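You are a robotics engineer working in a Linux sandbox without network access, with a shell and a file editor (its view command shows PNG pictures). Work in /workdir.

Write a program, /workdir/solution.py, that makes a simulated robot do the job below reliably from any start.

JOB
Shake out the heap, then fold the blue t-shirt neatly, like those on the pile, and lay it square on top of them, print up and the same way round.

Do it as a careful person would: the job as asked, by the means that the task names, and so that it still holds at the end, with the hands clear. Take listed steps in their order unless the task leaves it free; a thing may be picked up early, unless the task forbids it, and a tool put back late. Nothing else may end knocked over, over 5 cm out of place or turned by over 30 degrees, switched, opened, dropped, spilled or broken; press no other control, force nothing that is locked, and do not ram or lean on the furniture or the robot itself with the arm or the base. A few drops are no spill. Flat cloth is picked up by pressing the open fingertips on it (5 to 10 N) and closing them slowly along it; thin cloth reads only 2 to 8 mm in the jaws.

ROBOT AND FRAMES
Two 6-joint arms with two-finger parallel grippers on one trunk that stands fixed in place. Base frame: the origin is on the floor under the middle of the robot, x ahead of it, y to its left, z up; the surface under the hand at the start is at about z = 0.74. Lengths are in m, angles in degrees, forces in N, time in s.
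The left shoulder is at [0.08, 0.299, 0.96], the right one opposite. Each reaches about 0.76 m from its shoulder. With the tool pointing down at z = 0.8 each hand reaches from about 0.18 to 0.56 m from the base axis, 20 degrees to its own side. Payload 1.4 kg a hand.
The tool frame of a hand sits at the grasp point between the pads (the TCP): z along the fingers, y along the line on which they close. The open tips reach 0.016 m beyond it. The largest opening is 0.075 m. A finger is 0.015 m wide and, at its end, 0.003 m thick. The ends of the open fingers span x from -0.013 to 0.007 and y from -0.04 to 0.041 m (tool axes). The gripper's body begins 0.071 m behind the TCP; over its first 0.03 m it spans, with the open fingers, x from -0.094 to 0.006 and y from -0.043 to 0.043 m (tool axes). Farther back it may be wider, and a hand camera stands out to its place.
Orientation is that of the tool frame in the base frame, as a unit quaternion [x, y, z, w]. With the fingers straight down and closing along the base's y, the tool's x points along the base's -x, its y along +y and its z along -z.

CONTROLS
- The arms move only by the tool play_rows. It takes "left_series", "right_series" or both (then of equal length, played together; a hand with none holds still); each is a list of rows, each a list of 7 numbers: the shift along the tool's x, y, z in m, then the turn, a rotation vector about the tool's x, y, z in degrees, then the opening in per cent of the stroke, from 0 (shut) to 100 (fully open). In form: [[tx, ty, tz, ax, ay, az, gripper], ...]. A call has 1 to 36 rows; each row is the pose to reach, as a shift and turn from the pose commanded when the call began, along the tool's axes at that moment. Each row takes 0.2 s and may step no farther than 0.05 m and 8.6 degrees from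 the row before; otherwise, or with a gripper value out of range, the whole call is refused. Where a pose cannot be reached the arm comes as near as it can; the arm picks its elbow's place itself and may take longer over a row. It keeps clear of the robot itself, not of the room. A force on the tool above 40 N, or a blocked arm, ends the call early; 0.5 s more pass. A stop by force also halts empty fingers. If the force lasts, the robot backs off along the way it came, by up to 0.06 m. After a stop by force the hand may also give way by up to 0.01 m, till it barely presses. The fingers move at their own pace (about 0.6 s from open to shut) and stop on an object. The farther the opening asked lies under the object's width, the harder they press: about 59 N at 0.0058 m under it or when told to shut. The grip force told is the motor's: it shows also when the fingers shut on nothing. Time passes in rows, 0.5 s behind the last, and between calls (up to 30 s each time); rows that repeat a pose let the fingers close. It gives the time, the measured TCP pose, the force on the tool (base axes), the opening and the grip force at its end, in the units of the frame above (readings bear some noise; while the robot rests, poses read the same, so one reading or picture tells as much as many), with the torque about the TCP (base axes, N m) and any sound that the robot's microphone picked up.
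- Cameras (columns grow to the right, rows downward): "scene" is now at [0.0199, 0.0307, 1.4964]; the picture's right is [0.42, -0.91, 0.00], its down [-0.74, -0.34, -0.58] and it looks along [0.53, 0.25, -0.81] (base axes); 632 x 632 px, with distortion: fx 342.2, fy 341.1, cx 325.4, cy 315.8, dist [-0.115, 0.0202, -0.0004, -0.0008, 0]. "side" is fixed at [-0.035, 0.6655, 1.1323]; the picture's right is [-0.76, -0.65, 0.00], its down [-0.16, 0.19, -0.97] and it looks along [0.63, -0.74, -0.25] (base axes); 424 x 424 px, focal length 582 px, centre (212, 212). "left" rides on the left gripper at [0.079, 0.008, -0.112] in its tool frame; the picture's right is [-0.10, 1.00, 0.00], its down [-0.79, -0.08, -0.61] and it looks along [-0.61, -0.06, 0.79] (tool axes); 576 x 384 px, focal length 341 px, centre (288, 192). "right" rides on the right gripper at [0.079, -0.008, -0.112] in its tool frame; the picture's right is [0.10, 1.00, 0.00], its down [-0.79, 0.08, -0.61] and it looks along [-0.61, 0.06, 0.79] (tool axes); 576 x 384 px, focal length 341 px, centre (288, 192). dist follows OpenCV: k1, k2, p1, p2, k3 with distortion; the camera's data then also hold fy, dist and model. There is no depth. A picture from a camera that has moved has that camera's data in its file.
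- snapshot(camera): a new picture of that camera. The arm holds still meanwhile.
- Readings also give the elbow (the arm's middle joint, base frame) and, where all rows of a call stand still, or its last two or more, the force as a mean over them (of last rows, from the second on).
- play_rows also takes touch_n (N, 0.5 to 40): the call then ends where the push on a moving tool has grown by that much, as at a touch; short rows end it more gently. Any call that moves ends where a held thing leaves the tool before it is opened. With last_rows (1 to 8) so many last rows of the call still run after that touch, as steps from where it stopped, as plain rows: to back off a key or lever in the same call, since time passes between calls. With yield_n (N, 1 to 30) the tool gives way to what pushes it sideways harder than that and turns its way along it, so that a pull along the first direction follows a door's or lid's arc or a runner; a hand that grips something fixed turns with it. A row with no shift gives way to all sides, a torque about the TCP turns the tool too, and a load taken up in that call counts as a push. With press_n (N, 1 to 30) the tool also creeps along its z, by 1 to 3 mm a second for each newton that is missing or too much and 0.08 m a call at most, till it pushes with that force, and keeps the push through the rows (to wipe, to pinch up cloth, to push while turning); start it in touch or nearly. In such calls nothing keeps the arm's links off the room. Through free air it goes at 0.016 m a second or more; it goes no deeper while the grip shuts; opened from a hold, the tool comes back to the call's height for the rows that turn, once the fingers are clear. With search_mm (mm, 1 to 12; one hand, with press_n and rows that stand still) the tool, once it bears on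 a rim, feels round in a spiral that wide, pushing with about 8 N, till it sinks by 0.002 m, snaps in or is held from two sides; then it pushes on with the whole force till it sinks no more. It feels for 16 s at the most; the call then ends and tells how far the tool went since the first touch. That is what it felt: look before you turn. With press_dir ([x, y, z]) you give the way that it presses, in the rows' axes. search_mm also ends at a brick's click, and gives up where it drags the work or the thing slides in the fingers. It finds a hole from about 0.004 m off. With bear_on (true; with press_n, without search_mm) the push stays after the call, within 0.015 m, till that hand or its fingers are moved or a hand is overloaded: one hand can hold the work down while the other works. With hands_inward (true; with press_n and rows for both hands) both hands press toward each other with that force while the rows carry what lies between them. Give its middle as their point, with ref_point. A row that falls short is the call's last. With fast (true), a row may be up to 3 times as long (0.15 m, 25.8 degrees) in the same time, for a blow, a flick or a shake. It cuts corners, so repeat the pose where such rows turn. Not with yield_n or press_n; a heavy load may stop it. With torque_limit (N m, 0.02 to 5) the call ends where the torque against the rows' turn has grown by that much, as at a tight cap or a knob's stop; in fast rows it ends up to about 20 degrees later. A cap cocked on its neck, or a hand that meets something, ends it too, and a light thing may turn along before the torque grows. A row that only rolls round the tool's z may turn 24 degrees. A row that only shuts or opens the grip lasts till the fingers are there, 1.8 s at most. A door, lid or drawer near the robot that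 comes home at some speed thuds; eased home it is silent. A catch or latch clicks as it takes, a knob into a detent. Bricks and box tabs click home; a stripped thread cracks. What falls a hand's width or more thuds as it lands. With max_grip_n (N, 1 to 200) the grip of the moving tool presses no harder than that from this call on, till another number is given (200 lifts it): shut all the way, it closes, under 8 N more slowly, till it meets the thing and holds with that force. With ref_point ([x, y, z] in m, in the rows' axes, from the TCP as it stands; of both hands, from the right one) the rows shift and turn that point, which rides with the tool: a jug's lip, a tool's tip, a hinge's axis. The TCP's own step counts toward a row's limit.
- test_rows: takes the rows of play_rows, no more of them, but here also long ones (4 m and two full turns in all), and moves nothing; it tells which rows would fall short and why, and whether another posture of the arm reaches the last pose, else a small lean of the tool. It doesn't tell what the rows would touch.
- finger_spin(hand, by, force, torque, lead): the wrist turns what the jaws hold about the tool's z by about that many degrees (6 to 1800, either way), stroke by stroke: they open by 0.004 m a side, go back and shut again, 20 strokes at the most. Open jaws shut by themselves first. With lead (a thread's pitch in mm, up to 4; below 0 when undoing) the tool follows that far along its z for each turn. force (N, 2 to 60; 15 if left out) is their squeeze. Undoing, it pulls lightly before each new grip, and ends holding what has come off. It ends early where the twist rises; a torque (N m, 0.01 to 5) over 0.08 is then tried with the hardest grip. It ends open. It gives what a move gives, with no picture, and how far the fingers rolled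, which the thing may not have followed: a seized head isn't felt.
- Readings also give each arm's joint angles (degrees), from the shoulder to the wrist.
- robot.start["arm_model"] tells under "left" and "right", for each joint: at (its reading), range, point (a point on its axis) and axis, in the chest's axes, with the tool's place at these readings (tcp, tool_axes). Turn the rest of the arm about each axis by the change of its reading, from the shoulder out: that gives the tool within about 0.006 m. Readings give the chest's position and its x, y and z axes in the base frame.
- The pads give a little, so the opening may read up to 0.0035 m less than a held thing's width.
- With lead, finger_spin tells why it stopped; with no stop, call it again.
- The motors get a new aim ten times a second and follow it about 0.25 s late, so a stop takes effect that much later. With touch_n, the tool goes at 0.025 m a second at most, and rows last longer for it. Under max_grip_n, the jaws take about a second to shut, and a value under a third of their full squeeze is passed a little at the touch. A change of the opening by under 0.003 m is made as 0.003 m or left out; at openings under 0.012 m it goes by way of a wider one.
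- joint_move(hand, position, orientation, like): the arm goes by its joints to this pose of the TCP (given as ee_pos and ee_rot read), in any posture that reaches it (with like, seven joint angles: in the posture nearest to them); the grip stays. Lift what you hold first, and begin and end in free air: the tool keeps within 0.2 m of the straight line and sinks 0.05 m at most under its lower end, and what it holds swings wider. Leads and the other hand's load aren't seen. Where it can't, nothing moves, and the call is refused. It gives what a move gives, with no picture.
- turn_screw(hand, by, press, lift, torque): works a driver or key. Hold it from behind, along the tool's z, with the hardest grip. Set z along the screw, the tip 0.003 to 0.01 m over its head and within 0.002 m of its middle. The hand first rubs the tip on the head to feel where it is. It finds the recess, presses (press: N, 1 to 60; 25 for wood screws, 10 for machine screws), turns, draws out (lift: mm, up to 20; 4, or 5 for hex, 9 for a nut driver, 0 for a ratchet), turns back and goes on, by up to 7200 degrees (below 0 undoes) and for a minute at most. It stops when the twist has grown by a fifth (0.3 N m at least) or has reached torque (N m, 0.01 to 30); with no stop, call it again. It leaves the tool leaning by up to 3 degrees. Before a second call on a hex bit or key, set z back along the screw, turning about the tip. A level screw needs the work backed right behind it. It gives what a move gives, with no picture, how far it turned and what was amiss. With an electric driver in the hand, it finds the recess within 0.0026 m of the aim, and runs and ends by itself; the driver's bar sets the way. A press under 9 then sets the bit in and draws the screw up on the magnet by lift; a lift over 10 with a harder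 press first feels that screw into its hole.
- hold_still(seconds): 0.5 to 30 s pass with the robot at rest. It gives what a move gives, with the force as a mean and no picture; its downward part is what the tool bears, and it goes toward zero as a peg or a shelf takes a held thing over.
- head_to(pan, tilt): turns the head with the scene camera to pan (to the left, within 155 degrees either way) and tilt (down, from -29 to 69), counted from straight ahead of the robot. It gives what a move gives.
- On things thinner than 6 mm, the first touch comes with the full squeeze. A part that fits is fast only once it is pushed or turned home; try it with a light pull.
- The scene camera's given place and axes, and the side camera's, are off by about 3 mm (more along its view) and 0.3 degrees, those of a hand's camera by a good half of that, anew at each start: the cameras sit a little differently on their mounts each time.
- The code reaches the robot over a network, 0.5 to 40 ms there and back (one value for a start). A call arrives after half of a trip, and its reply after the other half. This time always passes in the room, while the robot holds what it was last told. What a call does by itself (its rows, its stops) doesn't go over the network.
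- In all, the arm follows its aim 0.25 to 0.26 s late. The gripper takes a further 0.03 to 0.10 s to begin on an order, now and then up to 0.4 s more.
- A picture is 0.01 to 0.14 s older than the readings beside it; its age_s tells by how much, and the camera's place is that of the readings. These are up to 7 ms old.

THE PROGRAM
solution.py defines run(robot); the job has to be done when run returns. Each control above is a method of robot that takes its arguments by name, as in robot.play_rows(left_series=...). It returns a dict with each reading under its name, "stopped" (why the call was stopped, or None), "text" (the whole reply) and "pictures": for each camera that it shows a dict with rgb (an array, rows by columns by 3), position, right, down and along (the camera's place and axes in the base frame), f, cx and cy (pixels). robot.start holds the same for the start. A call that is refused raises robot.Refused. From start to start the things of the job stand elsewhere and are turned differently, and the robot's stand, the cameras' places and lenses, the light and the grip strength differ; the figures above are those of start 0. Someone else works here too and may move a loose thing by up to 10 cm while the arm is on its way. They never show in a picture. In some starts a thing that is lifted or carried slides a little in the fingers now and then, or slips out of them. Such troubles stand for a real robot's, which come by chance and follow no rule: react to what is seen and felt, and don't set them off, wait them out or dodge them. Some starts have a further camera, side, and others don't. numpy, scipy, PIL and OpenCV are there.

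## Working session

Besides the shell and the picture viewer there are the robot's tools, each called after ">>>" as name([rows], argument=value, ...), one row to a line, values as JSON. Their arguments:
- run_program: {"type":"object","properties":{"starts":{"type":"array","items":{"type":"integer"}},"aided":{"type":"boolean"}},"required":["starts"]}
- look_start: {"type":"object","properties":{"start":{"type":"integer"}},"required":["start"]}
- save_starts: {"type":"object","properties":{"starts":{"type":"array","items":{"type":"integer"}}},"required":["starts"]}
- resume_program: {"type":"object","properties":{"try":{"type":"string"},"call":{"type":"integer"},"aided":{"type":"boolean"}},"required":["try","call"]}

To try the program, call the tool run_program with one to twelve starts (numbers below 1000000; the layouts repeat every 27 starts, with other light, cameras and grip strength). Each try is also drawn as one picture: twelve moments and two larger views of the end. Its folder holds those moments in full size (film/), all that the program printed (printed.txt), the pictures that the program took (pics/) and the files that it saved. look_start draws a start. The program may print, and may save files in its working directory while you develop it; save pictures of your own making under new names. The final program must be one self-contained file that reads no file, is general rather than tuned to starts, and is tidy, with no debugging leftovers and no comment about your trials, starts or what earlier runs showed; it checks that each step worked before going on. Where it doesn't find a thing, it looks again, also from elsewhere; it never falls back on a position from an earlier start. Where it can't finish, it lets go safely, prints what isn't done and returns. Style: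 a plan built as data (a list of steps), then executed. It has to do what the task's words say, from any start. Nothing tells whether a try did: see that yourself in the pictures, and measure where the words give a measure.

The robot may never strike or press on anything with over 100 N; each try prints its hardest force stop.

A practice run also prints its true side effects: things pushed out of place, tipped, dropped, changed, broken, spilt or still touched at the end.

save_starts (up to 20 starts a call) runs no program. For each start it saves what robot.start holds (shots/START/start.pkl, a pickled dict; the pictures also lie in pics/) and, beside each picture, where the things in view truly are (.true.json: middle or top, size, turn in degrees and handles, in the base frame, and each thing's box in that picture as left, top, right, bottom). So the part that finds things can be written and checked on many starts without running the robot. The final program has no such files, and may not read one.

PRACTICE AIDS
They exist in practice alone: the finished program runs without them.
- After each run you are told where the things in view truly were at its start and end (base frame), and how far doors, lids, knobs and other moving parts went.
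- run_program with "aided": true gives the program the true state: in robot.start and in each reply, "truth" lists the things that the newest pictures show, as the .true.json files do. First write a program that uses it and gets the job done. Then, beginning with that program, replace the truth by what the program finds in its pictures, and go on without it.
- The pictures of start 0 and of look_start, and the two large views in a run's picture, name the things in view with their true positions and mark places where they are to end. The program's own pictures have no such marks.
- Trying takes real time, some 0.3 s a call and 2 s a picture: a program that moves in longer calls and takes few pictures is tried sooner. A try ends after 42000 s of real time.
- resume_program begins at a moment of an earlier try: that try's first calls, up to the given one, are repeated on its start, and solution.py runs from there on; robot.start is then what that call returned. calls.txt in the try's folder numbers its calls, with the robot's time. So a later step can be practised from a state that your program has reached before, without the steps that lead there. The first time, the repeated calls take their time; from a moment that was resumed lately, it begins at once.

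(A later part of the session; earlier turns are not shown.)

View /workdir/tmp/a.jpg

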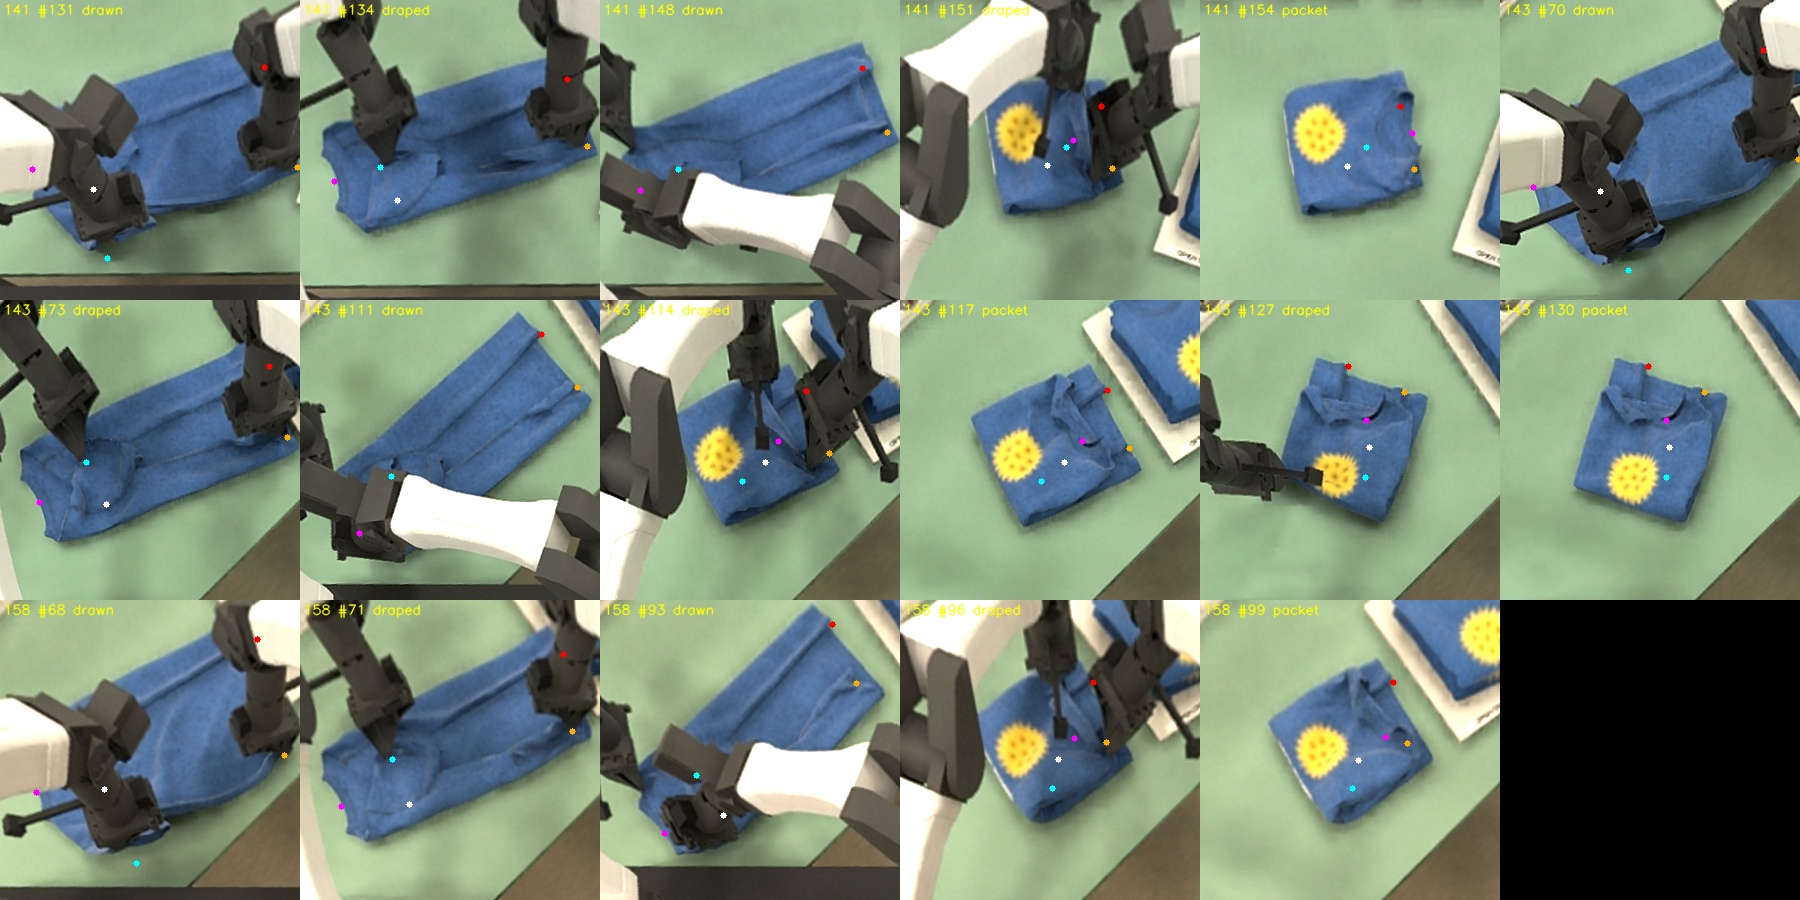

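```bash
cd /workdir; wc -l dev/p*.py dev/d_*.py; cat dev/p0_head.py dev/p1_arm.py
```

```text
    15 dev/p0_head.py
   250 dev/p1_026_old.py
   243 dev/p1_027_old.py
   241 dev/p1_arm.py
   235 dev/p1_five_old.py
   190 dev/p1_old.py
   332 dev/p2_027_old.py
   264 dev/p2_old.py
   341 dev/p2_see.py
   419 dev/p3_017_old.py
   414 dev/p3_018_old.py
   432 dev/p3_020_old.py
   506 dev/p3_022_old.py
   566 dev/p3_026_old.py
   574 dev/p3_027_old.py
   425 dev/p3_flap_old.py
   700 dev/p3_job.py
   382 dev/p3_shoulder_old.py
   406 dev/p3_side_old.py
    24 dev/pinches.py
    25 dev/d_exp1.py
    26 dev/d_exp2.py
    39 dev/d_log.py
     6 dev/d_resume.py
     8 dev/d_tail.py
  7063 total
import itertools
import math

import cv2
import numpy as np
from scipy import ndimage
from scipy.optimize import least_squares
from scipy.spatial.distance import cdist
from scipy.spatial.transform import Rotation

TABLE, PILE_TOP = 0.74, 0.793
FOLDED, BOARD = np.array([0.244, 0.215]), np.array([0.30, 0.25])
HANDS = ("left", "right")


class Trouble(Exception):
    """A step did not work out."""


def heading(vector):
    return math.degrees(math.atan2(vector[1], vector[0]))


def unit(angle):
    return np.array([math.cos(math.radians(angle)), math.sin(math.radians(angle))])


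def wrap(angle):
    return (angle + 180) % 360 - 180


def distance(a, b):
    return float(np.linalg.norm(np.asarray(a) - b))


def to_base(origin, angle, points):
    """Points given along and to the left of a heading, in the base frame."""
    return origin + np.asarray(points) @ np.array([unit(angle), unit(angle + 90)])


def to_local(origin, angle, points):
    return (np.asarray(points) - origin) @ np.array([unit(angle), unit(angle + 90)]).T


# ---------------------------------------------------------------- arm geometry
# A pose is (x, y, z, yaw, tilt, bank): the fingertips are at x, y, z and pinch a ridge that runs along the heading yaw.
# The fingers lean from straight down by tilt toward that heading, and by bank about the ridge to its left.

SHOULDER = {"left": np.array([0.06, 0.3, 0.96]), "right": np.array([0.06, -0.3, 0.96])}
UPPER_ARM, FOREARM, FOREARM_BEND = 0.264, math.hypot(0.245, 0.06), math.atan2(0.06, 0.245)
JOINT_LOW, JOINT_HIGH = np.array([-140, -60, 6, -82, 10, -110]), np.array([140, 110, 164, 82, 170, 110])
PLATE_LOW, PLATE_HIGH = np.array([-0.3, -0.42, 0.765]), np.array([0.157, 0.42, 0.842])
HAND_POINTS = np.array([[0, 0, -0.016], [-0.02, 0, -0.061], [-0.042, 0, -0.106], [-0.044, 0, -0.146], [0.079, 0, -0.128]])
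RADII_AT_PLATE = np.array([0.04] * 4 + [0.069] * 2 + [0.033, 0.059, 0.059, 0.068, 0.058])
RADII_AT_PILE = np.array([0.04] * 6 + [-1, 0.018, 0.043, 0.044, 0.034])
RADII_AT_ARM = np.array([0.075, 0.051, 0.051, 0.051, 0.03, 0.064, 0.025, 0.028, 0.039, 0.044, 0.008])
PINCH_REACH, FINGERTIP, ARM_GAP = 0.675, 0.016, 0.035


def tool_axes(poses):
    return Rotation.from_euler("ZXY", poses[..., [3, 5, 4]] * [1, 1, -1] + [0, 0, 180], degrees=True).as_matrix()


def tool_frame(pose):
    """Place and axes of the tool frame at a pose."""
    axes = tool_axes(pose)
    return pose[:3] - FINGERTIP * axes[:, 2], axes


def turn_between(a, b):
    """The most that the tool turns while its angles change evenly from one pose to another."""
    yaw, tilt, bank = (b - a)[3:6]
    return math.sqrt(yaw**2 + tilt**2 + bank**2 + max(0, *(-2 * yaw * tilt * math.sin(math.radians(pose[5])) for pose in (a, b))))


def solve_arm(hand, poses):
    """Joint angles, spare reach, and points along the forearm and hand."""
    axes = tool_axes(poses)
    x, y, z = np.moveaxis(axes, -1, 0)
    wrist = poses[:, :3] - 0.1823 * z - 0.044 * x - SHOULDER[hand]
    swing = np.arctan2(wrist[:, 1], wrist[:, 0])
    out, up = np.stack([np.cos(swing), np.sin(swing), 0 * swing], axis=-1), np.array([0.0, 0.0, 1.0])
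    aside = np.arcsin(np.clip(z[:, 1] * out[:, 0] - z[:, 0] * out[:, 1], -1, 1))
    pitch = np.arctan2(-z[:, 2], (z * out).sum(axis=1))
    r, h = (wrist * out).sum(axis=1) - 0.02 - 0.074 * np.cos(pitch), wrist[:, 2] + 0.074 * np.sin(pitch)
    d = np.clip(np.hypot(r, h), 0.02, UPPER_ARM + FOREARM - 1e-6)
    upper = np.arctan2(h, r) + np.arccos((UPPER_ARM**2 + d * d - FOREARM**2) / (2 * UPPER_ARM * d))
    fore = upper - np.arccos((d * d - UPPER_ARM**2 - FOREARM**2) / (2 * UPPER_ARM * FOREARM)) - FOREARM_BEND
    level = -out * np.sin(pitch)[:, None] - up * np.cos(pitch)[:, None]
    roll = np.arctan2(-(y * level).sum(axis=1), (x * level).sum(axis=1))
    joints = np.degrees(np.stack([swing, np.pi / 2 - upper, upper - fore, pitch + fore, np.pi / 2 + aside, roll], axis=-1))
    elbow = out * (0.02 + UPPER_ARM * np.cos(upper))[:, None] + up * UPPER_ARM * np.sin(upper)[:, None]
    forearm_end = out * (r + 0.02)[:, None] + up * h[:, None]
    arm = np.stack([elbow + t * (forearm_end - elbow) for t in (0, 0.25, 0.5, 0.75, 1)] + [wrist], axis=1)
    points = np.concatenate([SHOULDER[hand] + arm, poses[:, None, :3] + np.einsum("kj,nij->nki", HAND_POINTS, axes)], axis=1)
    return joints, UPPER_ARM + FOREARM - np.hypot(r, h), points


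def arm_gaps(left_poses, right_poses):
    """The gap between the arms for each left pose (rows) with each right pose (columns)."""
    left, right = solve_arm("left", left_poses)[2], solve_arm("right", right_poses)[2]
    gaps = cdist(left.reshape(-1, 3), right.reshape(-1, 3)).reshape(*left.shape[:2], *right.shape[:2])
    return (gaps - RADII_AT_ARM[:, None, None] - RADII_AT_ARM).min(axis=(1, 3))


TURNS = np.array(sorted(((0, 0, 0, yaw, tilt, 0) for yaw in range(-120, 121, 6) for tilt in range(-120, 121, 3)), key=np.linalg.norm), float)
BANKED_TURNS = np.array(sorted(itertools.product([0], [0], [0, 0.015, 0.03], *[range(-60, 61, 6)] * 3), key=lambda turn: math.hypot(1200 * turn[2], *turn[3:])))


def facing(hand, point, z, tilt=8.0, yaw=None):
    """A pose over a point with the hand facing away from its shoulder, or turned from there toward yaw."""
    away = heading(np.asarray(point[:2]) - SHOULDER[hand][:2])
    return np.array([point[0], point[1], z, away + (0 if yaw is None else np.clip(yaw - away, -95, 95)), tilt, 0])


# ---------------------------------------------------------------- moving

class Arms:
    """Plays paths of poses and keeps track of what each hand was last told."""

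    def __init__(self, robot):
        self.robot, self.reading = robot, robot.start
        self.pose, self.frame, self.unsure, self.pile, self.pile_top = {}, {}, set(), None, PILE_TOP
        self.opening = {hand: 100.0 if self.width(hand) > 0.01 else 0.0 for hand in HANDS}
        for hand in HANDS:
            self.adopt_reading(hand)

    def position(self, hand):
        return self.reading[hand + "_ee_pos"] + Rotation.from_quat(self.reading[hand + "_ee_rot"]).apply([0, 0, FINGERTIP])

    def width(self, hand):
        return self.reading[hand + "_gripper_width"]

    def holds(self, hand):
        return self.opening[hand] < 10 and self.width(hand) > 0.0007

    def adopt_reading(self, hand):
        turn = Rotation.from_quat(self.reading[hand + "_ee_rot"])
        yaw, bank, pitch = turn.as_euler("ZXY", degrees=True)
        self.pose[hand] = np.array([*self.position(hand), yaw, wrap(180 - pitch), bank])
        self.frame[hand] = (np.array(self.reading[hand + "_ee_pos"]), turn.as_matrix())
        self.unsure.add(hand)

    def anchor(self, hand):
        """Tells a hand its pose outright, so that later shifts start from a known place."""
        place, axes = self.frame[hand]
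        self.reading = self.robot.joint_move(hand=hand, position=place.tolist(), orientation=Rotation.from_matrix(axes).as_quat().tolist())
        self.unsure.discard(hand)

    def allowed(self, hand, poses):
        """Which poses are in reach and keep the hand off table, pile, base plate and its own shoulder."""
        joints, spare, points = solve_arm(hand, poses)
        to_plate = np.linalg.norm(points - np.clip(points, PLATE_LOW, PLATE_HIGH), axis=-1) - RADII_AT_PLATE
        heights = points[..., 2] + np.maximum(TABLE - poses[:, 2:3], 0)
        beside_pile = np.linalg.norm((np.abs(to_local(*self.pile, points[..., :2])) - FOLDED / 2).clip(0), axis=-1) if self.pile else 1
        to_pile = np.hypot(beside_pile, (heights - self.pile_top).clip(0)) - RADII_AT_PILE
        return ((spare > 0.006) & (np.abs(poses[:, 4] - 55) < 71) & (np.abs(poses[:, 5]) < 85) & np.all((joints > JOINT_LOW) & (joints < JOINT_HIGH), axis=1)
                & (to_plate.min(axis=1) > 0.008) & (to_pile.min(axis=1) > 0) & (heights[:, -1] > TABLE + 0.038)
                & (np.linalg.norm(points[:, 4:] - SHOULDER[hand], axis=-1).min(axis=1) > 0.12))

    def near_poses(self, hand, pose, count):
        """Some allowed poses at this place, the least turned first; if there are none, at the nearest place with some."""
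        pose, turns = np.array(pose, float), BANKED_TURNS if abs(pose[5]) > 5 else TURNS
        for _ in range(40):
            options = np.empty((0, 6))
            for some in np.split(turns, [200, 1000]):
                options = np.vstack([options, (pose + some)[self.allowed(hand, pose + some)]])
                if len(options) >= count:
                    break
            if len(options):
                return options[:count]
            away = pose[:2] - SHOULDER[hand][:2]
            pose[:2] += 0.006 * (-away / np.linalg.norm(away) if np.linalg.norm(away) > 0.5 else unit(0))
        raise Trouble(f"the {hand} hand cannot reach its place")

    def resolved(self, wishes):
        """Allowed poses near the wished ones that keep the arms apart, and the gap between the arms."""
        poses = {hand: np.array(wishes.get(hand, self.pose[hand]), float)[None] for hand in HANDS}
        if all(self.allowed(hand, poses[hand])[0] for hand in wishes) and arm_gaps(*poses.values()) > ARM_GAP:
            return {hand: poses[hand][0] for hand in wishes}, ARM_GAP
        for count, stride in ((6, 1), (60, 1), (300, 5)):
            left, right = (self.near_poses(hand, poses[hand][0], count)[::stride] if hand in wishes else poses[hand] for hand in HANDS)
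            gaps = arm_gaps(left, right)
            if gaps.max() > ARM_GAP:
                break
        turned = [np.linalg.norm((some - poses[hand])[:, 3:], axis=1) for hand, some in zip(HANDS, (left, right))]
        cost = np.hypot(turned[0][:, None], turned[1]) + 3000 * np.maximum(ARM_GAP - gaps, 0)
        i, j = np.unravel_index(np.argmin(cost), cost.shape)
        return {hand: pose for hand, pose in zip(HANDS, (left[i], right[j])) if hand in wishes}, gaps[i, j]

    def rows_through(self, paths, step, turn):
        """Pose and opening of each hand, row by row, along waypoints (pose, opening); None keeps what was."""
        def needed(a, b):
            return max(1, *(math.ceil(max(distance(a[hand][:3], b[hand][:3]) / step, turn_between(a[hand], b[hand]) / turn) - 0.03)
                            for hand in a))

        def settled(row):
            poses = self.resolved({hand: state[:6] for hand, state in row.items()})[0]
            return {hand: np.append(poses[hand], row[hand][6]) for hand in row}

        def between(a, b, count):
            return [{hand: a[hand] + (b[hand] - a[hand]) * k / count for hand in a} for k in range(1, count + 1)]

        rows = [{hand: np.append(self.pose[hand], self.opening[hand]) for hand in paths}]
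        for waypoint in zip(*paths.values()):
            goal = {hand: np.append(rows[-1][hand][:6] if pose is None else pose, rows[-1][hand][6] if opening is None else opening)
                    for hand, (pose, opening) in zip(paths, waypoint)}
            if all(pose is None for pose, _ in waypoint):
                rows.append(goal)
                continue
            goal = settled(goal)
            for row in [settled(row) for row in between(rows[-1], goal, needed(rows[-1], goal))[:-1]] + [goal]:
                rows += between(rows[-1], row, needed(rows[-1], row))
        return rows[1:]

    def play(self, paths, speed=0.225):
        """Moves the named hands together through their waypoints."""
        fast, shortfalls = speed > 0.24, 0
        limits = speed * 0.2, min(24.0, 34 * speed) if fast else 8.0
        rows = self.rows_through(paths, *limits)
        while rows:
            played = self.play_rows(rows[:36], fast)
            rows = rows[played:]
            if self.reading["stopped"]:
                raise Trouble(self.reading["stopped"])
            if "out of reach" in self.reading["text"]:
                shortfalls += 1
                if shortfalls > 4:
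                    raise Trouble("an arm keeps falling short of its path")
                rows = self.rows_through({hand: [(row[hand][:6], row[hand][6]) for row in rows] for hand in paths}, *limits)

    def play_rows(self, rows, fast):
        """Plays rows in one call and returns how many of them were played."""
        series = {}
        for hand in rows[0]:
            origin, axes = self.frame[hand]
            series[hand + "_series"] = [
                [*((tool_frame(row[hand])[0] - origin) @ axes).tolist(),
                 *Rotation.from_matrix(axes.T @ tool_axes(row[hand])).as_rotvec(degrees=True).tolist(),
                 float(np.clip(row[hand][6], 0, 100))] for row in rows]
        self.reading = self.robot.play_rows(**series, fast=fast)
        cut_short = self.reading["stopped"] or "out of reach" in self.reading["text"]
        last = len(rows) - 1
        if cut_short:
            last = int(np.argmin([sum(distance(row[hand][:3], self.position(hand)) for hand in row) for row in rows]))
        for hand, state in rows[last].items():
            self.pose[hand], self.opening[hand], self.frame[hand] = state[:6].copy(), state[6], tool_frame(state)
        log_move(self, rows[0], rows)  # DEV
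        if cut_short:
            for hand in rows[0]:
                self.adopt_reading(hand)
        return last + 1

    def shifted(self, hand, up=0.0, back=0.0):
        """The hand's pose, raised and drawn back along the fingers."""
        return self.pose[hand] + [*([0, 0, up] - back * tool_axes(self.pose[hand])[:, 2]), 0, 0, 0]
```

```bash
cd /workdir; cat dev/p2_see.py
```

```text
# ---------------------------------------------------------------- seeing

CELL, CORNER, CELLS = 0.002, np.array([0.1, -0.7]), (500, 750)
GRID = CORNER + CELL * np.stack(np.indices(CELLS), axis=-1)


def project(camera, points):
    """Pixel columns and rows of points in the base frame."""
    ray = np.asarray(points, float) - camera["position"]
    depth = np.maximum(ray @ camera["along"], 1e-3)
    x, y = ray @ camera["right"] / depth, ray @ camera["down"] / depth
    k1, k2, p1, p2, k3 = camera.get("dist", np.zeros(5))
    r2 = np.minimum(x * x + y * y, 4.0)
    scale = 1 + r2 * (k1 + r2 * (k2 + r2 * k3))
    x, y = x * scale + 2 * p1 * x * y + p2 * (r2 + 2 * x * x), y * scale + p1 * (r2 + 2 * y * y) + 2 * p2 * x * y
    return np.stack([camera["f"] * x + camera["cx"], camera.get("fy", camera["f"]) * y + camera["cy"]], axis=-1)


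def sample(camera, points):
    pixels = project(camera, points).astype(np.float32)
    picture = cv2.GaussianBlur(np.ascontiguousarray(camera["rgb"]).astype(np.float32), (0, 0), 0.6)
    return cv2.remap(picture, pixels[..., 0], pixels[..., 1], cv2.INTER_LINEAR)


def white_balance(camera):
    """Gains that give the green table top its standard colour."""
    colours = sample(camera, np.dstack([GRID, np.full(CELLS, TABLE)])[100:340:4, 250:600:4]).reshape(-1, 3)
    greens = colours[(colours[:, 1] > colours[:, 0]) & (colours[:, 1] > 1.05 * colours[:, 2])]
    return np.array([120.0, 148.0, 118.0]) / np.median(greens, axis=0) if len(greens) > 200 else np.ones(3)


def colours_in(picture, darkest=35):
    """Masks of blue cloth, yellow print, white and green table top."""
    r, g, b = np.moveaxis(picture, -1, 0)
    return {"blue": (b > 1.04 * g) & (b > 1.28 * r) & (b > 22),
            "yellow": (r > 1.5 * b) & (g > 1.45 * b) & (r > 0.82 * g) & (r > 80),
            "white": (g < 1.1 * r) & (np.minimum(np.minimum(r, g), b) > 105),
            "green": (g > 1.1 * r) & (g > 1.06 * b) & (g > darkest)}


def colours_at(camera, points):
    return colours_in(sample(camera, points) * white_balance(camera))


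def from_above(camera, z):
    return colours_at(camera, np.dstack([GRID, np.full(CELLS, z)]))


def disc(radius):
    size = 2 * round(radius / CELL) + 1
    return cv2.getStructuringElement(cv2.MORPH_ELLIPSE, (size, size))


def morph(mask, operation, radius):
    return cv2.morphologyEx(mask.astype(np.uint8), operation, disc(radius)) > 0


def area(mask):
    return mask.sum() * CELL**2


def patches(mask, least=0.002):
    """The connected parts of a mask with at least this area, largest first, their holes filled."""
    labels, count = ndimage.label(mask)
    sizes = np.bincount(labels.ravel(), minlength=count + 1)[1:] * CELL**2
    return [ndimage.binary_fill_holes(labels == k + 1) for k in np.argsort(-sizes) if sizes[k] >= least]


def hull(mask):
    filled = np.zeros(CELLS, np.uint8)
    cv2.fillConvexPoly(filled, cv2.convexHull(cv2.findNonZero(mask.astype(np.uint8))), 1)
    return filled > 0


class Shape:
    """A region of the table as seen from above."""

    def __init__(self, mask):
        self.mask, self.points, self.area = mask, GRID[mask], area(mask)
        inside, outside = (cv2.distanceTransform(m.astype(np.uint8), cv2.DIST_L2, 5) for m in (mask, ~mask))
        self.field = CELL * np.where(mask, inside - 0.5, 0.5 - outside)
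        contours = cv2.findContours(mask.astype(np.uint8), cv2.RETR_EXTERNAL, cv2.CHAIN_APPROX_NONE)[0]
        self.outline = CORNER + CELL * max(contours, key=len)[:, 0, ::-1]  # has the region on its left

    def depth(self, points):
        """How far inside the region points lie; below zero outside."""
        cells = (np.asarray(points) - CORNER) / CELL
        return ndimage.map_coordinates(self.field, cells.reshape(-1, 2).T, order=1, mode="nearest").reshape(cells.shape[:-1])

    def tip_at(self, point, radius=0.042):
        """A place to pinch, just inside the outline at a point."""
        return self.points[np.linalg.norm(self.points - point, axis=1) < radius].mean(axis=0)

    def tip_near(self, point):
        return self.tip_at(self.outline[np.argmin(np.linalg.norm(self.outline - point, axis=1))])

    def tip_toward(self, angle):
        return self.tip_at(self.points[np.argmax(self.points @ unit(angle))])

    def far_cuff(self, angle):
        """A cuff at the far end toward a heading, known by the armpit's notch beside it, or None.

        Returns its corner, and 1 if the shoulder goes on to the left from there, else -1.
        """
        cover = cv2.filter2D(self.mask.astype(np.float32), -1, disc(0.032) / disc(0.032).sum())
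        bulge = 0.52 - cover[tuple(np.round((self.outline - CORNER) / CELL).astype(int).T)]
        short = (self.outline @ unit(angle)).max() - self.outline @ unit(angle)
        found = []
        for k in np.flatnonzero((bulge == ndimage.maximum_filter1d(bulge, 25, mode="wrap")) & (bulge > 0.07) & (short < 0.04)):
            near = (k + np.arange(-90, 91)) % len(bulge)
            apart = np.linalg.norm(self.outline[near] - self.outline[k], axis=1)
            notch = (0.01 - bulge[near]).clip(0, 0.16) * (short[near] < 0.17) * np.exp(-((apart - 0.11) / 0.05) ** 2)
            found.append((min(bulge[k], 0.2) * notch.max(), k, 1 if np.argmax(notch) < 90 else -1))
        score, k, side = max(found, default=(0, 0, 0))
        log("  cuff score %.4f" % score, self.outline[k], side)  # DEV
        return (self.outline[k], side) if score > 0.009 else None

    def collar(self, frame):
        """The dip between the collar's two peaks near a frame's origin, or None."""
        outs, downs = np.arange(-0.12, 0.121, 0.002), np.arange(-0.05, 0.08, 0.001)
        top = downs[-1] - 0.001 * (self.depth(frame.at(np.stack(np.meshgrid(downs, outs), axis=-1))) / CELL + 0.5).clip(0, 1).sum(axis=1)
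        peaks = ((np.roll(top, 8) + np.roll(top, -8)) / 2 - top).clip(max=0.016) * (np.abs(outs) < 0.103)
        pairs = 0.8 * np.minimum(peaks[:, None], peaks) + 0.1 * (peaks[:, None] + peaks) - 8 * (outs - outs[:, None] - 0.103) ** 2
        middle = sum(np.unravel_index(np.argmax(pairs), pairs.shape)) // 2
        log("  collar %.1f" % (1000 * pairs.max()), top[middle], outs[middle])  # DEV
        return frame.at((top[middle], outs[middle])) if pairs.max() > 0.004 else None

    def inside_edges(self, frame, along, inset):
        """For each hand the point that lies so far inside its edge of the region, at one place along a frame."""
        own = frame.own(self.points)
        across = own[np.abs(own[:, 0] - along) < 0.015, 1]
        return {"left": frame.at((along, across.max() - inset)), "right": frame.at((along, across.min() + inset))}

    def inside_top(self, frame, out, inset):
        """The point that lies so far inside the region's upper end, at one place across a frame."""
        own = frame.own(self.points)
        return frame.at((own[np.abs(own[:, 1] - out) < 0.004, 0].min() + inset, out))

    def template(self, frame, least):
        """The part of the outline that lies beyond a point of a frame, along both its axes."""
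        own = frame.own(self.outline[::10])
        return Template(*[pair for pair in zip(own, own[1:]) if np.all(pair[0] > least)])

    def box(self, near_angle):
        """Middle, heading and size of the rectangle that fits best, turned about like near_angle."""
        angles = near_angle + np.arange(-45, 45, 0.5)
        spans = [np.percentile(to_local(0, angle, self.outline), [4, 96], axis=0) for angle in angles]
        gaps = [np.abs(to_local(0, angle, self.outline)[:, None] - span).min(axis=(1, 2)).clip(max=0.01).mean()
                for angle, span in zip(angles, spans)]
        best = int(np.argmin(gaps))
        return to_base(0, angles[best], spans[best].mean(axis=0)), angles[best], spans[best][1] - spans[best][0] + CELL


class Cloth(Shape):
    """A shirt as seen from above, with the middle of the sun in its print if that shows."""

    def __init__(self, mask, colours, z):
        super().__init__(mask)
        sun = morph(colours["yellow"] & mask, cv2.MORPH_CLOSE, 0.008)
        letters = morph(colours["white"] & (self.field > 0.01) & ~morph(sun, cv2.MORPH_DILATE, 0.008), cv2.MORPH_OPEN, 0.003)
        self.sun, self.sun_area = GRID[sun].mean(axis=0) if area(sun) > 0.001 else None, area(sun)
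        self.marks = {colour: (Shape(part), z) for colour, part in (("green", mask), ("yellow", sun), ("white", letters)) if part.any()}


def cloth_in(colours, free):
    """Blue cloth together with its print."""
    large_white = morph(morph(colours["white"], cv2.MORPH_OPEN, 0.022), cv2.MORPH_DILATE, 0.02)
    ink = colours["yellow"] | (colours["white"] & free & ~large_white)
    return morph(colours["blue"] | (morph(colours["blue"] | ink, cv2.MORPH_CLOSE, 0.008) & morph(ink, cv2.MORPH_DILATE, 0.008)),
                 cv2.MORPH_OPEN, 0.003)


def slack_between(camera, left, right):
    """By how much the cloth that hangs between two points is longer than their span."""
    drop = np.arange(-0.05, 0.35, 0.003)
    colours = colours_at(camera, (left + right) / 2 - drop[:, None, None] * [0, 0, 1])
    span, sag = distance(left, right), drop[np.argmax(colours["blue"] | colours["yellow"])]
    return math.hypot(span, 2 * max(sag, 0)) - span


def reading_error(camera, tip, marks, expected):
    """Shift and turn from where fingertips are read to where they truly lie, judged by the borders of the cloth in their own camera.

    marks gives for each colour that borders on the blue its shape on the table and its height.
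    """
    def grown(mask, pixels):
        return cv2.dilate(cv2.morphologyEx(mask.astype(np.uint8), cv2.MORPH_OPEN, np.ones((7, 7))), np.ones((2 * pixels + 1,) * 2)) > 0

    def on_cloth(colour, error):
        turn = Rotation.from_rotvec(error[3:])
        eye, turned = tip + error[:3] + turn.apply(camera["position"] - tip), turn.apply(rays[colour])
        return (eye + turned * (marks[colour][1] - eye[2]) / np.minimum(turned[:, 2:], -0.05))[:, :2]

    def misfits(error, slack):
        gaps = np.concatenate([marks[colour][0].depth(on_cloth(colour, error)) / (slack - 0.002 / rays[colour][:, 2]) for colour in rays])
        return np.append(np.sign(gaps) * np.sqrt(np.log1p(gaps**2) * 60 / max(len(gaps), 150)), (error - expected) / usual)

    colours = colours_in(cv2.GaussianBlur(camera["rgb"].astype(np.float32), (0, 0), 1.2) * white_balance(camera), darkest=60)
    colours["white"] &= ~grown(colours["yellow"], 14)
    error, usual, rays = expected, np.array([0.009, 0.009, 0.008, 0.03, 0.03, 0.03]), {}
    for colour in marks:
        rows, columns = (a[::3] for a in np.nonzero(grown(colours[colour], 1) & ~grown(colours[colour], 0) & grown(colours["blue"], 10)))
        seen = camera["along"] + (np.outer(columns - camera["cx"], camera["right"]) + np.outer(rows - camera["cy"], camera["down"])) / camera["f"]
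        rays[colour] = seen / np.linalg.norm(seen, axis=1, keepdims=True)
        places = on_cloth(colour, error)
        rays[colour] = rays[colour][(np.linalg.norm(places - tip[:2], axis=1) < 0.27) & (rays[colour][:, 2] < -0.2)
                                    & (np.abs(marks[colour][0].depth(places)) < 0.05)]
    for slack in (0.008, 0.0):
        error = least_squares(misfits, error, x_scale=usual, args=(slack,), max_nfev=25).x
    log("  located", (error[:3] * 1000).round(), np.degrees(error[3:]).round(1), "cost %.0f" % (misfits(error, 0) ** 2).sum(), [len(r) for r in rays.values()])  # DEV
    reading_error.seen = {colour: on_cloth(colour, error) for colour in rays}  # DEV
    return error.clip(-3.5 * usual, 3.5 * usual)


class Table:
    """The table top, the pile on it and the free room beside the pile."""

    def __init__(self, camera):
        colours = from_above(camera, TABLE)
        greens = patches(morph(colours["green"], cv2.MORPH_OPEN, 0.004), 0.1)
        if not greens:
            raise Trouble("the table is not in sight")
        self.top = hull(greens[0])
        self.top_depth = Shape(self.top).depth
        self.pile = self.find_pile(camera)
        if self.pile is None:
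            raise Trouble("the pile is not in sight")
        taken = morph(self.top & colours["white"], cv2.MORPH_OPEN, 0.003)
        cloth = morph(cloth_in(colours, False) & self.top, cv2.MORPH_DILATE, 0.006)
        open_top = morph((colours["green"] | cloth) & self.top & ~taken, cv2.MORPH_OPEN, 0.004)
        self.board = np.all(np.abs(to_local(*self.pile, GRID) + [0.008, 0]) < BOARD / 2 + 0.004, axis=-1)
        behind_pile = np.all(np.abs(to_local(*self.pile, GRID)) < BOARD / 2 + 0.07, axis=-1) & ~colours["green"]
        self.taken = self.board | (behind_pile & hull(self.pile_seen(cloth)))
        self.free = Shape(patches(open_top | self.taken, 0.1)[0] & ~self.taken)

    def pile_seen(self, cloth):
        return min(patches(cloth, 0.015), key=lambda patch: np.linalg.norm(GRID[patch].mean(axis=0) - self.pile[0]))

    def find_pile(self, camera):
        """Middle and collar heading of the stack of blue cloth that has a white board round it, or None."""
        colours = from_above(camera, PILE_TOP - 0.021)
        for patch in patches(cloth_in(colours, False) & morph(self.top, cv2.MORPH_DILATE, 0.03), 0.03):
            rim = morph(patch, cv2.MORPH_DILATE, 0.02) & ~patch
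            sun = colours["yellow"] & patch
            if colours["white"][rim].mean() > 0.2 and area(sun) > 0.002:
                shape = Shape(patch)
                middle, angle, size = shape.box(heading(shape.points.mean(axis=0) - GRID[sun].mean(axis=0)))
                if np.all(np.abs(size - FOLDED) < 0.04):
                    return middle + 0.002 * unit(angle), angle
        return None

    def shirt(self, camera, z, behind_arms=False):
        """The loose shirt beside the pile, or None."""
        colours = from_above(camera, z)
        room = morph(self.top, cv2.MORPH_DILATE, 0.03) & ~morph(self.taken, cv2.MORPH_DILATE, 0.004)
        parts = patches(cloth_in(colours, self.free.field > 0.012) & room, 0.002 if behind_arms else 0.008)
        parts = [part for part in parts if self.top[part].mean() > 0.5]
        return Cloth(np.any(parts, axis=0) if behind_arms else parts[0], colours, z) if parts else None

    def stack(self, camera, z):
        """The pile together with whatever cloth lies on it, or None."""
        colours = from_above(camera, z)
        parts = [part for part in patches(cloth_in(colours, False), 0.02) if area(part & self.board) > 0.01]
        return Cloth(parts[0], colours, z) if parts else None


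class Template:
    """Stretches of outline that have the cloth on their left."""

    def __init__(self, *stretches):
        points, normals = [], []
        for a, b in np.array([pair for corners in stretches for pair in zip(corners, corners[1:])]):
            count = max(2, round(np.linalg.norm(b - a) / 0.012))
            points += [a + (b - a) * (k + 0.5) / count for k in range(count)]
            normals += [unit(heading(b - a) + 90)] * count
        self.points, self.inward = np.array(points), np.array(normals)

    def misfit(self, shape, placings):
        """The mean gap, each at most 0.015 m, between outline and template for rows of (x, y, angle)."""
        turn, gap = np.radians(placings[:, 2:]), 0.0
        for offset in (-0.006, 0.006):
            x, y = (self.points + offset * self.inward).T
            placed = np.stack([x * np.cos(turn) - y * np.sin(turn), x * np.sin(turn) + y * np.cos(turn)], axis=-1)
            gap = gap + np.abs(shape.depth(placings[:, None, :2] + placed) - offset) / 2
        return np.minimum(gap, 0.015).mean(axis=1)

    def fit(self, shape, near_angle):
        """Misfit and placing of the best match that is turned about like near_angle."""
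        return self.search(shape, GRID[::6, ::6][shape.field[::6, ::6] > 0.02], near_angle + np.arange(-36, 37, 6.0))

    def follow(self, shape, guess):
        """Misfit and placing of the best match close to a guess."""
        middles = guess.at(self.points.mean(axis=0)) + 0.008 * (np.array(list(np.ndindex(11, 11))) - 5)
        return self.search(shape, middles, guess.angle + np.arange(-9, 10, 3.0))

    def search(self, shape, middles, angles):
        def placings(places, turns):
            return np.vstack([np.column_stack([places - to_base(0, turn, pivot), np.full(len(places), turn)]) for turn in turns])

        pivot, found = self.points.mean(axis=0), []
        trials = placings(middles, angles)
        for best in trials[np.argsort(self.misfit(shape, trials))[:4]]:
            for size in (1.0, 1.0, 0.5, 0.5, 0.25, 0.25, 0.12):
                trials = placings(to_base(best[:2], best[2], pivot) + 0.005 * size * (np.array(list(np.ndindex(3, 3))) - 1),
                                  best[2] + 2.5 * size * np.array([-1, 0, 1]))
                scores = self.misfit(shape, trials)
                best = trials[np.argmin(scores)]
            found.append((float(scores.min()), Placing(best[:2], best[2])))
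        return min(found, key=lambda match: match[0])


class Placing:
    """Where the shirt's own coordinates (down from the collar, out to one side) lie on the table."""

    def __init__(self, origin, angle, side=1):
        self.origin, self.angle, self.side = np.array(origin), float(angle), float(side)

    def at(self, points):
        return to_base(self.origin, self.angle, np.asarray(points) * [1, self.side])

    def own(self, points):
        return to_local(self.origin, self.angle, points) * [1, self.side]

    def moved(self, down, out):
        return Placing(self.at((down, out)), self.angle, self.side)

    def toward(self, other, share):
        return Placing(self.origin + share * (other.origin - self.origin), self.angle + share * (other.angle - self.angle), self.side)


BACK_NECK, COLLAR, SEAM = (0.02, 0.0), (0.0, 0.057), (0.04, 0.152)
CUFF_TOP, CUFF_LOW, ARMPIT, HEM = (0.125, 0.262), (0.21, 0.2), (0.195, 0.17), (0.47, 0.17)
LENGTH, HALF_WIDTH = HEM
BODY = Template([(0.3, -HALF_WIDTH), (LENGTH, -HALF_WIDTH), HEM, (0.3, HALF_WIDTH)])
SUN = (0.175, 0.0)
NEAR_PART = Template([(0.027, 0.12), COLLAR, BACK_NECK, (0.0, -0.057), (0.036, -0.14)],
                     [(0.24, -HALF_WIDTH), (LENGTH, -HALF_WIDTH), (LENGTH, 0.08)])
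CREASE = 0.1
ONE_SIDE = Template([(LENGTH, -0.08), (LENGTH, 0.08)], [(0.45, CREASE), (0.04, CREASE)], [COLLAR, BACK_NECK, (0.0, -0.057)])
```

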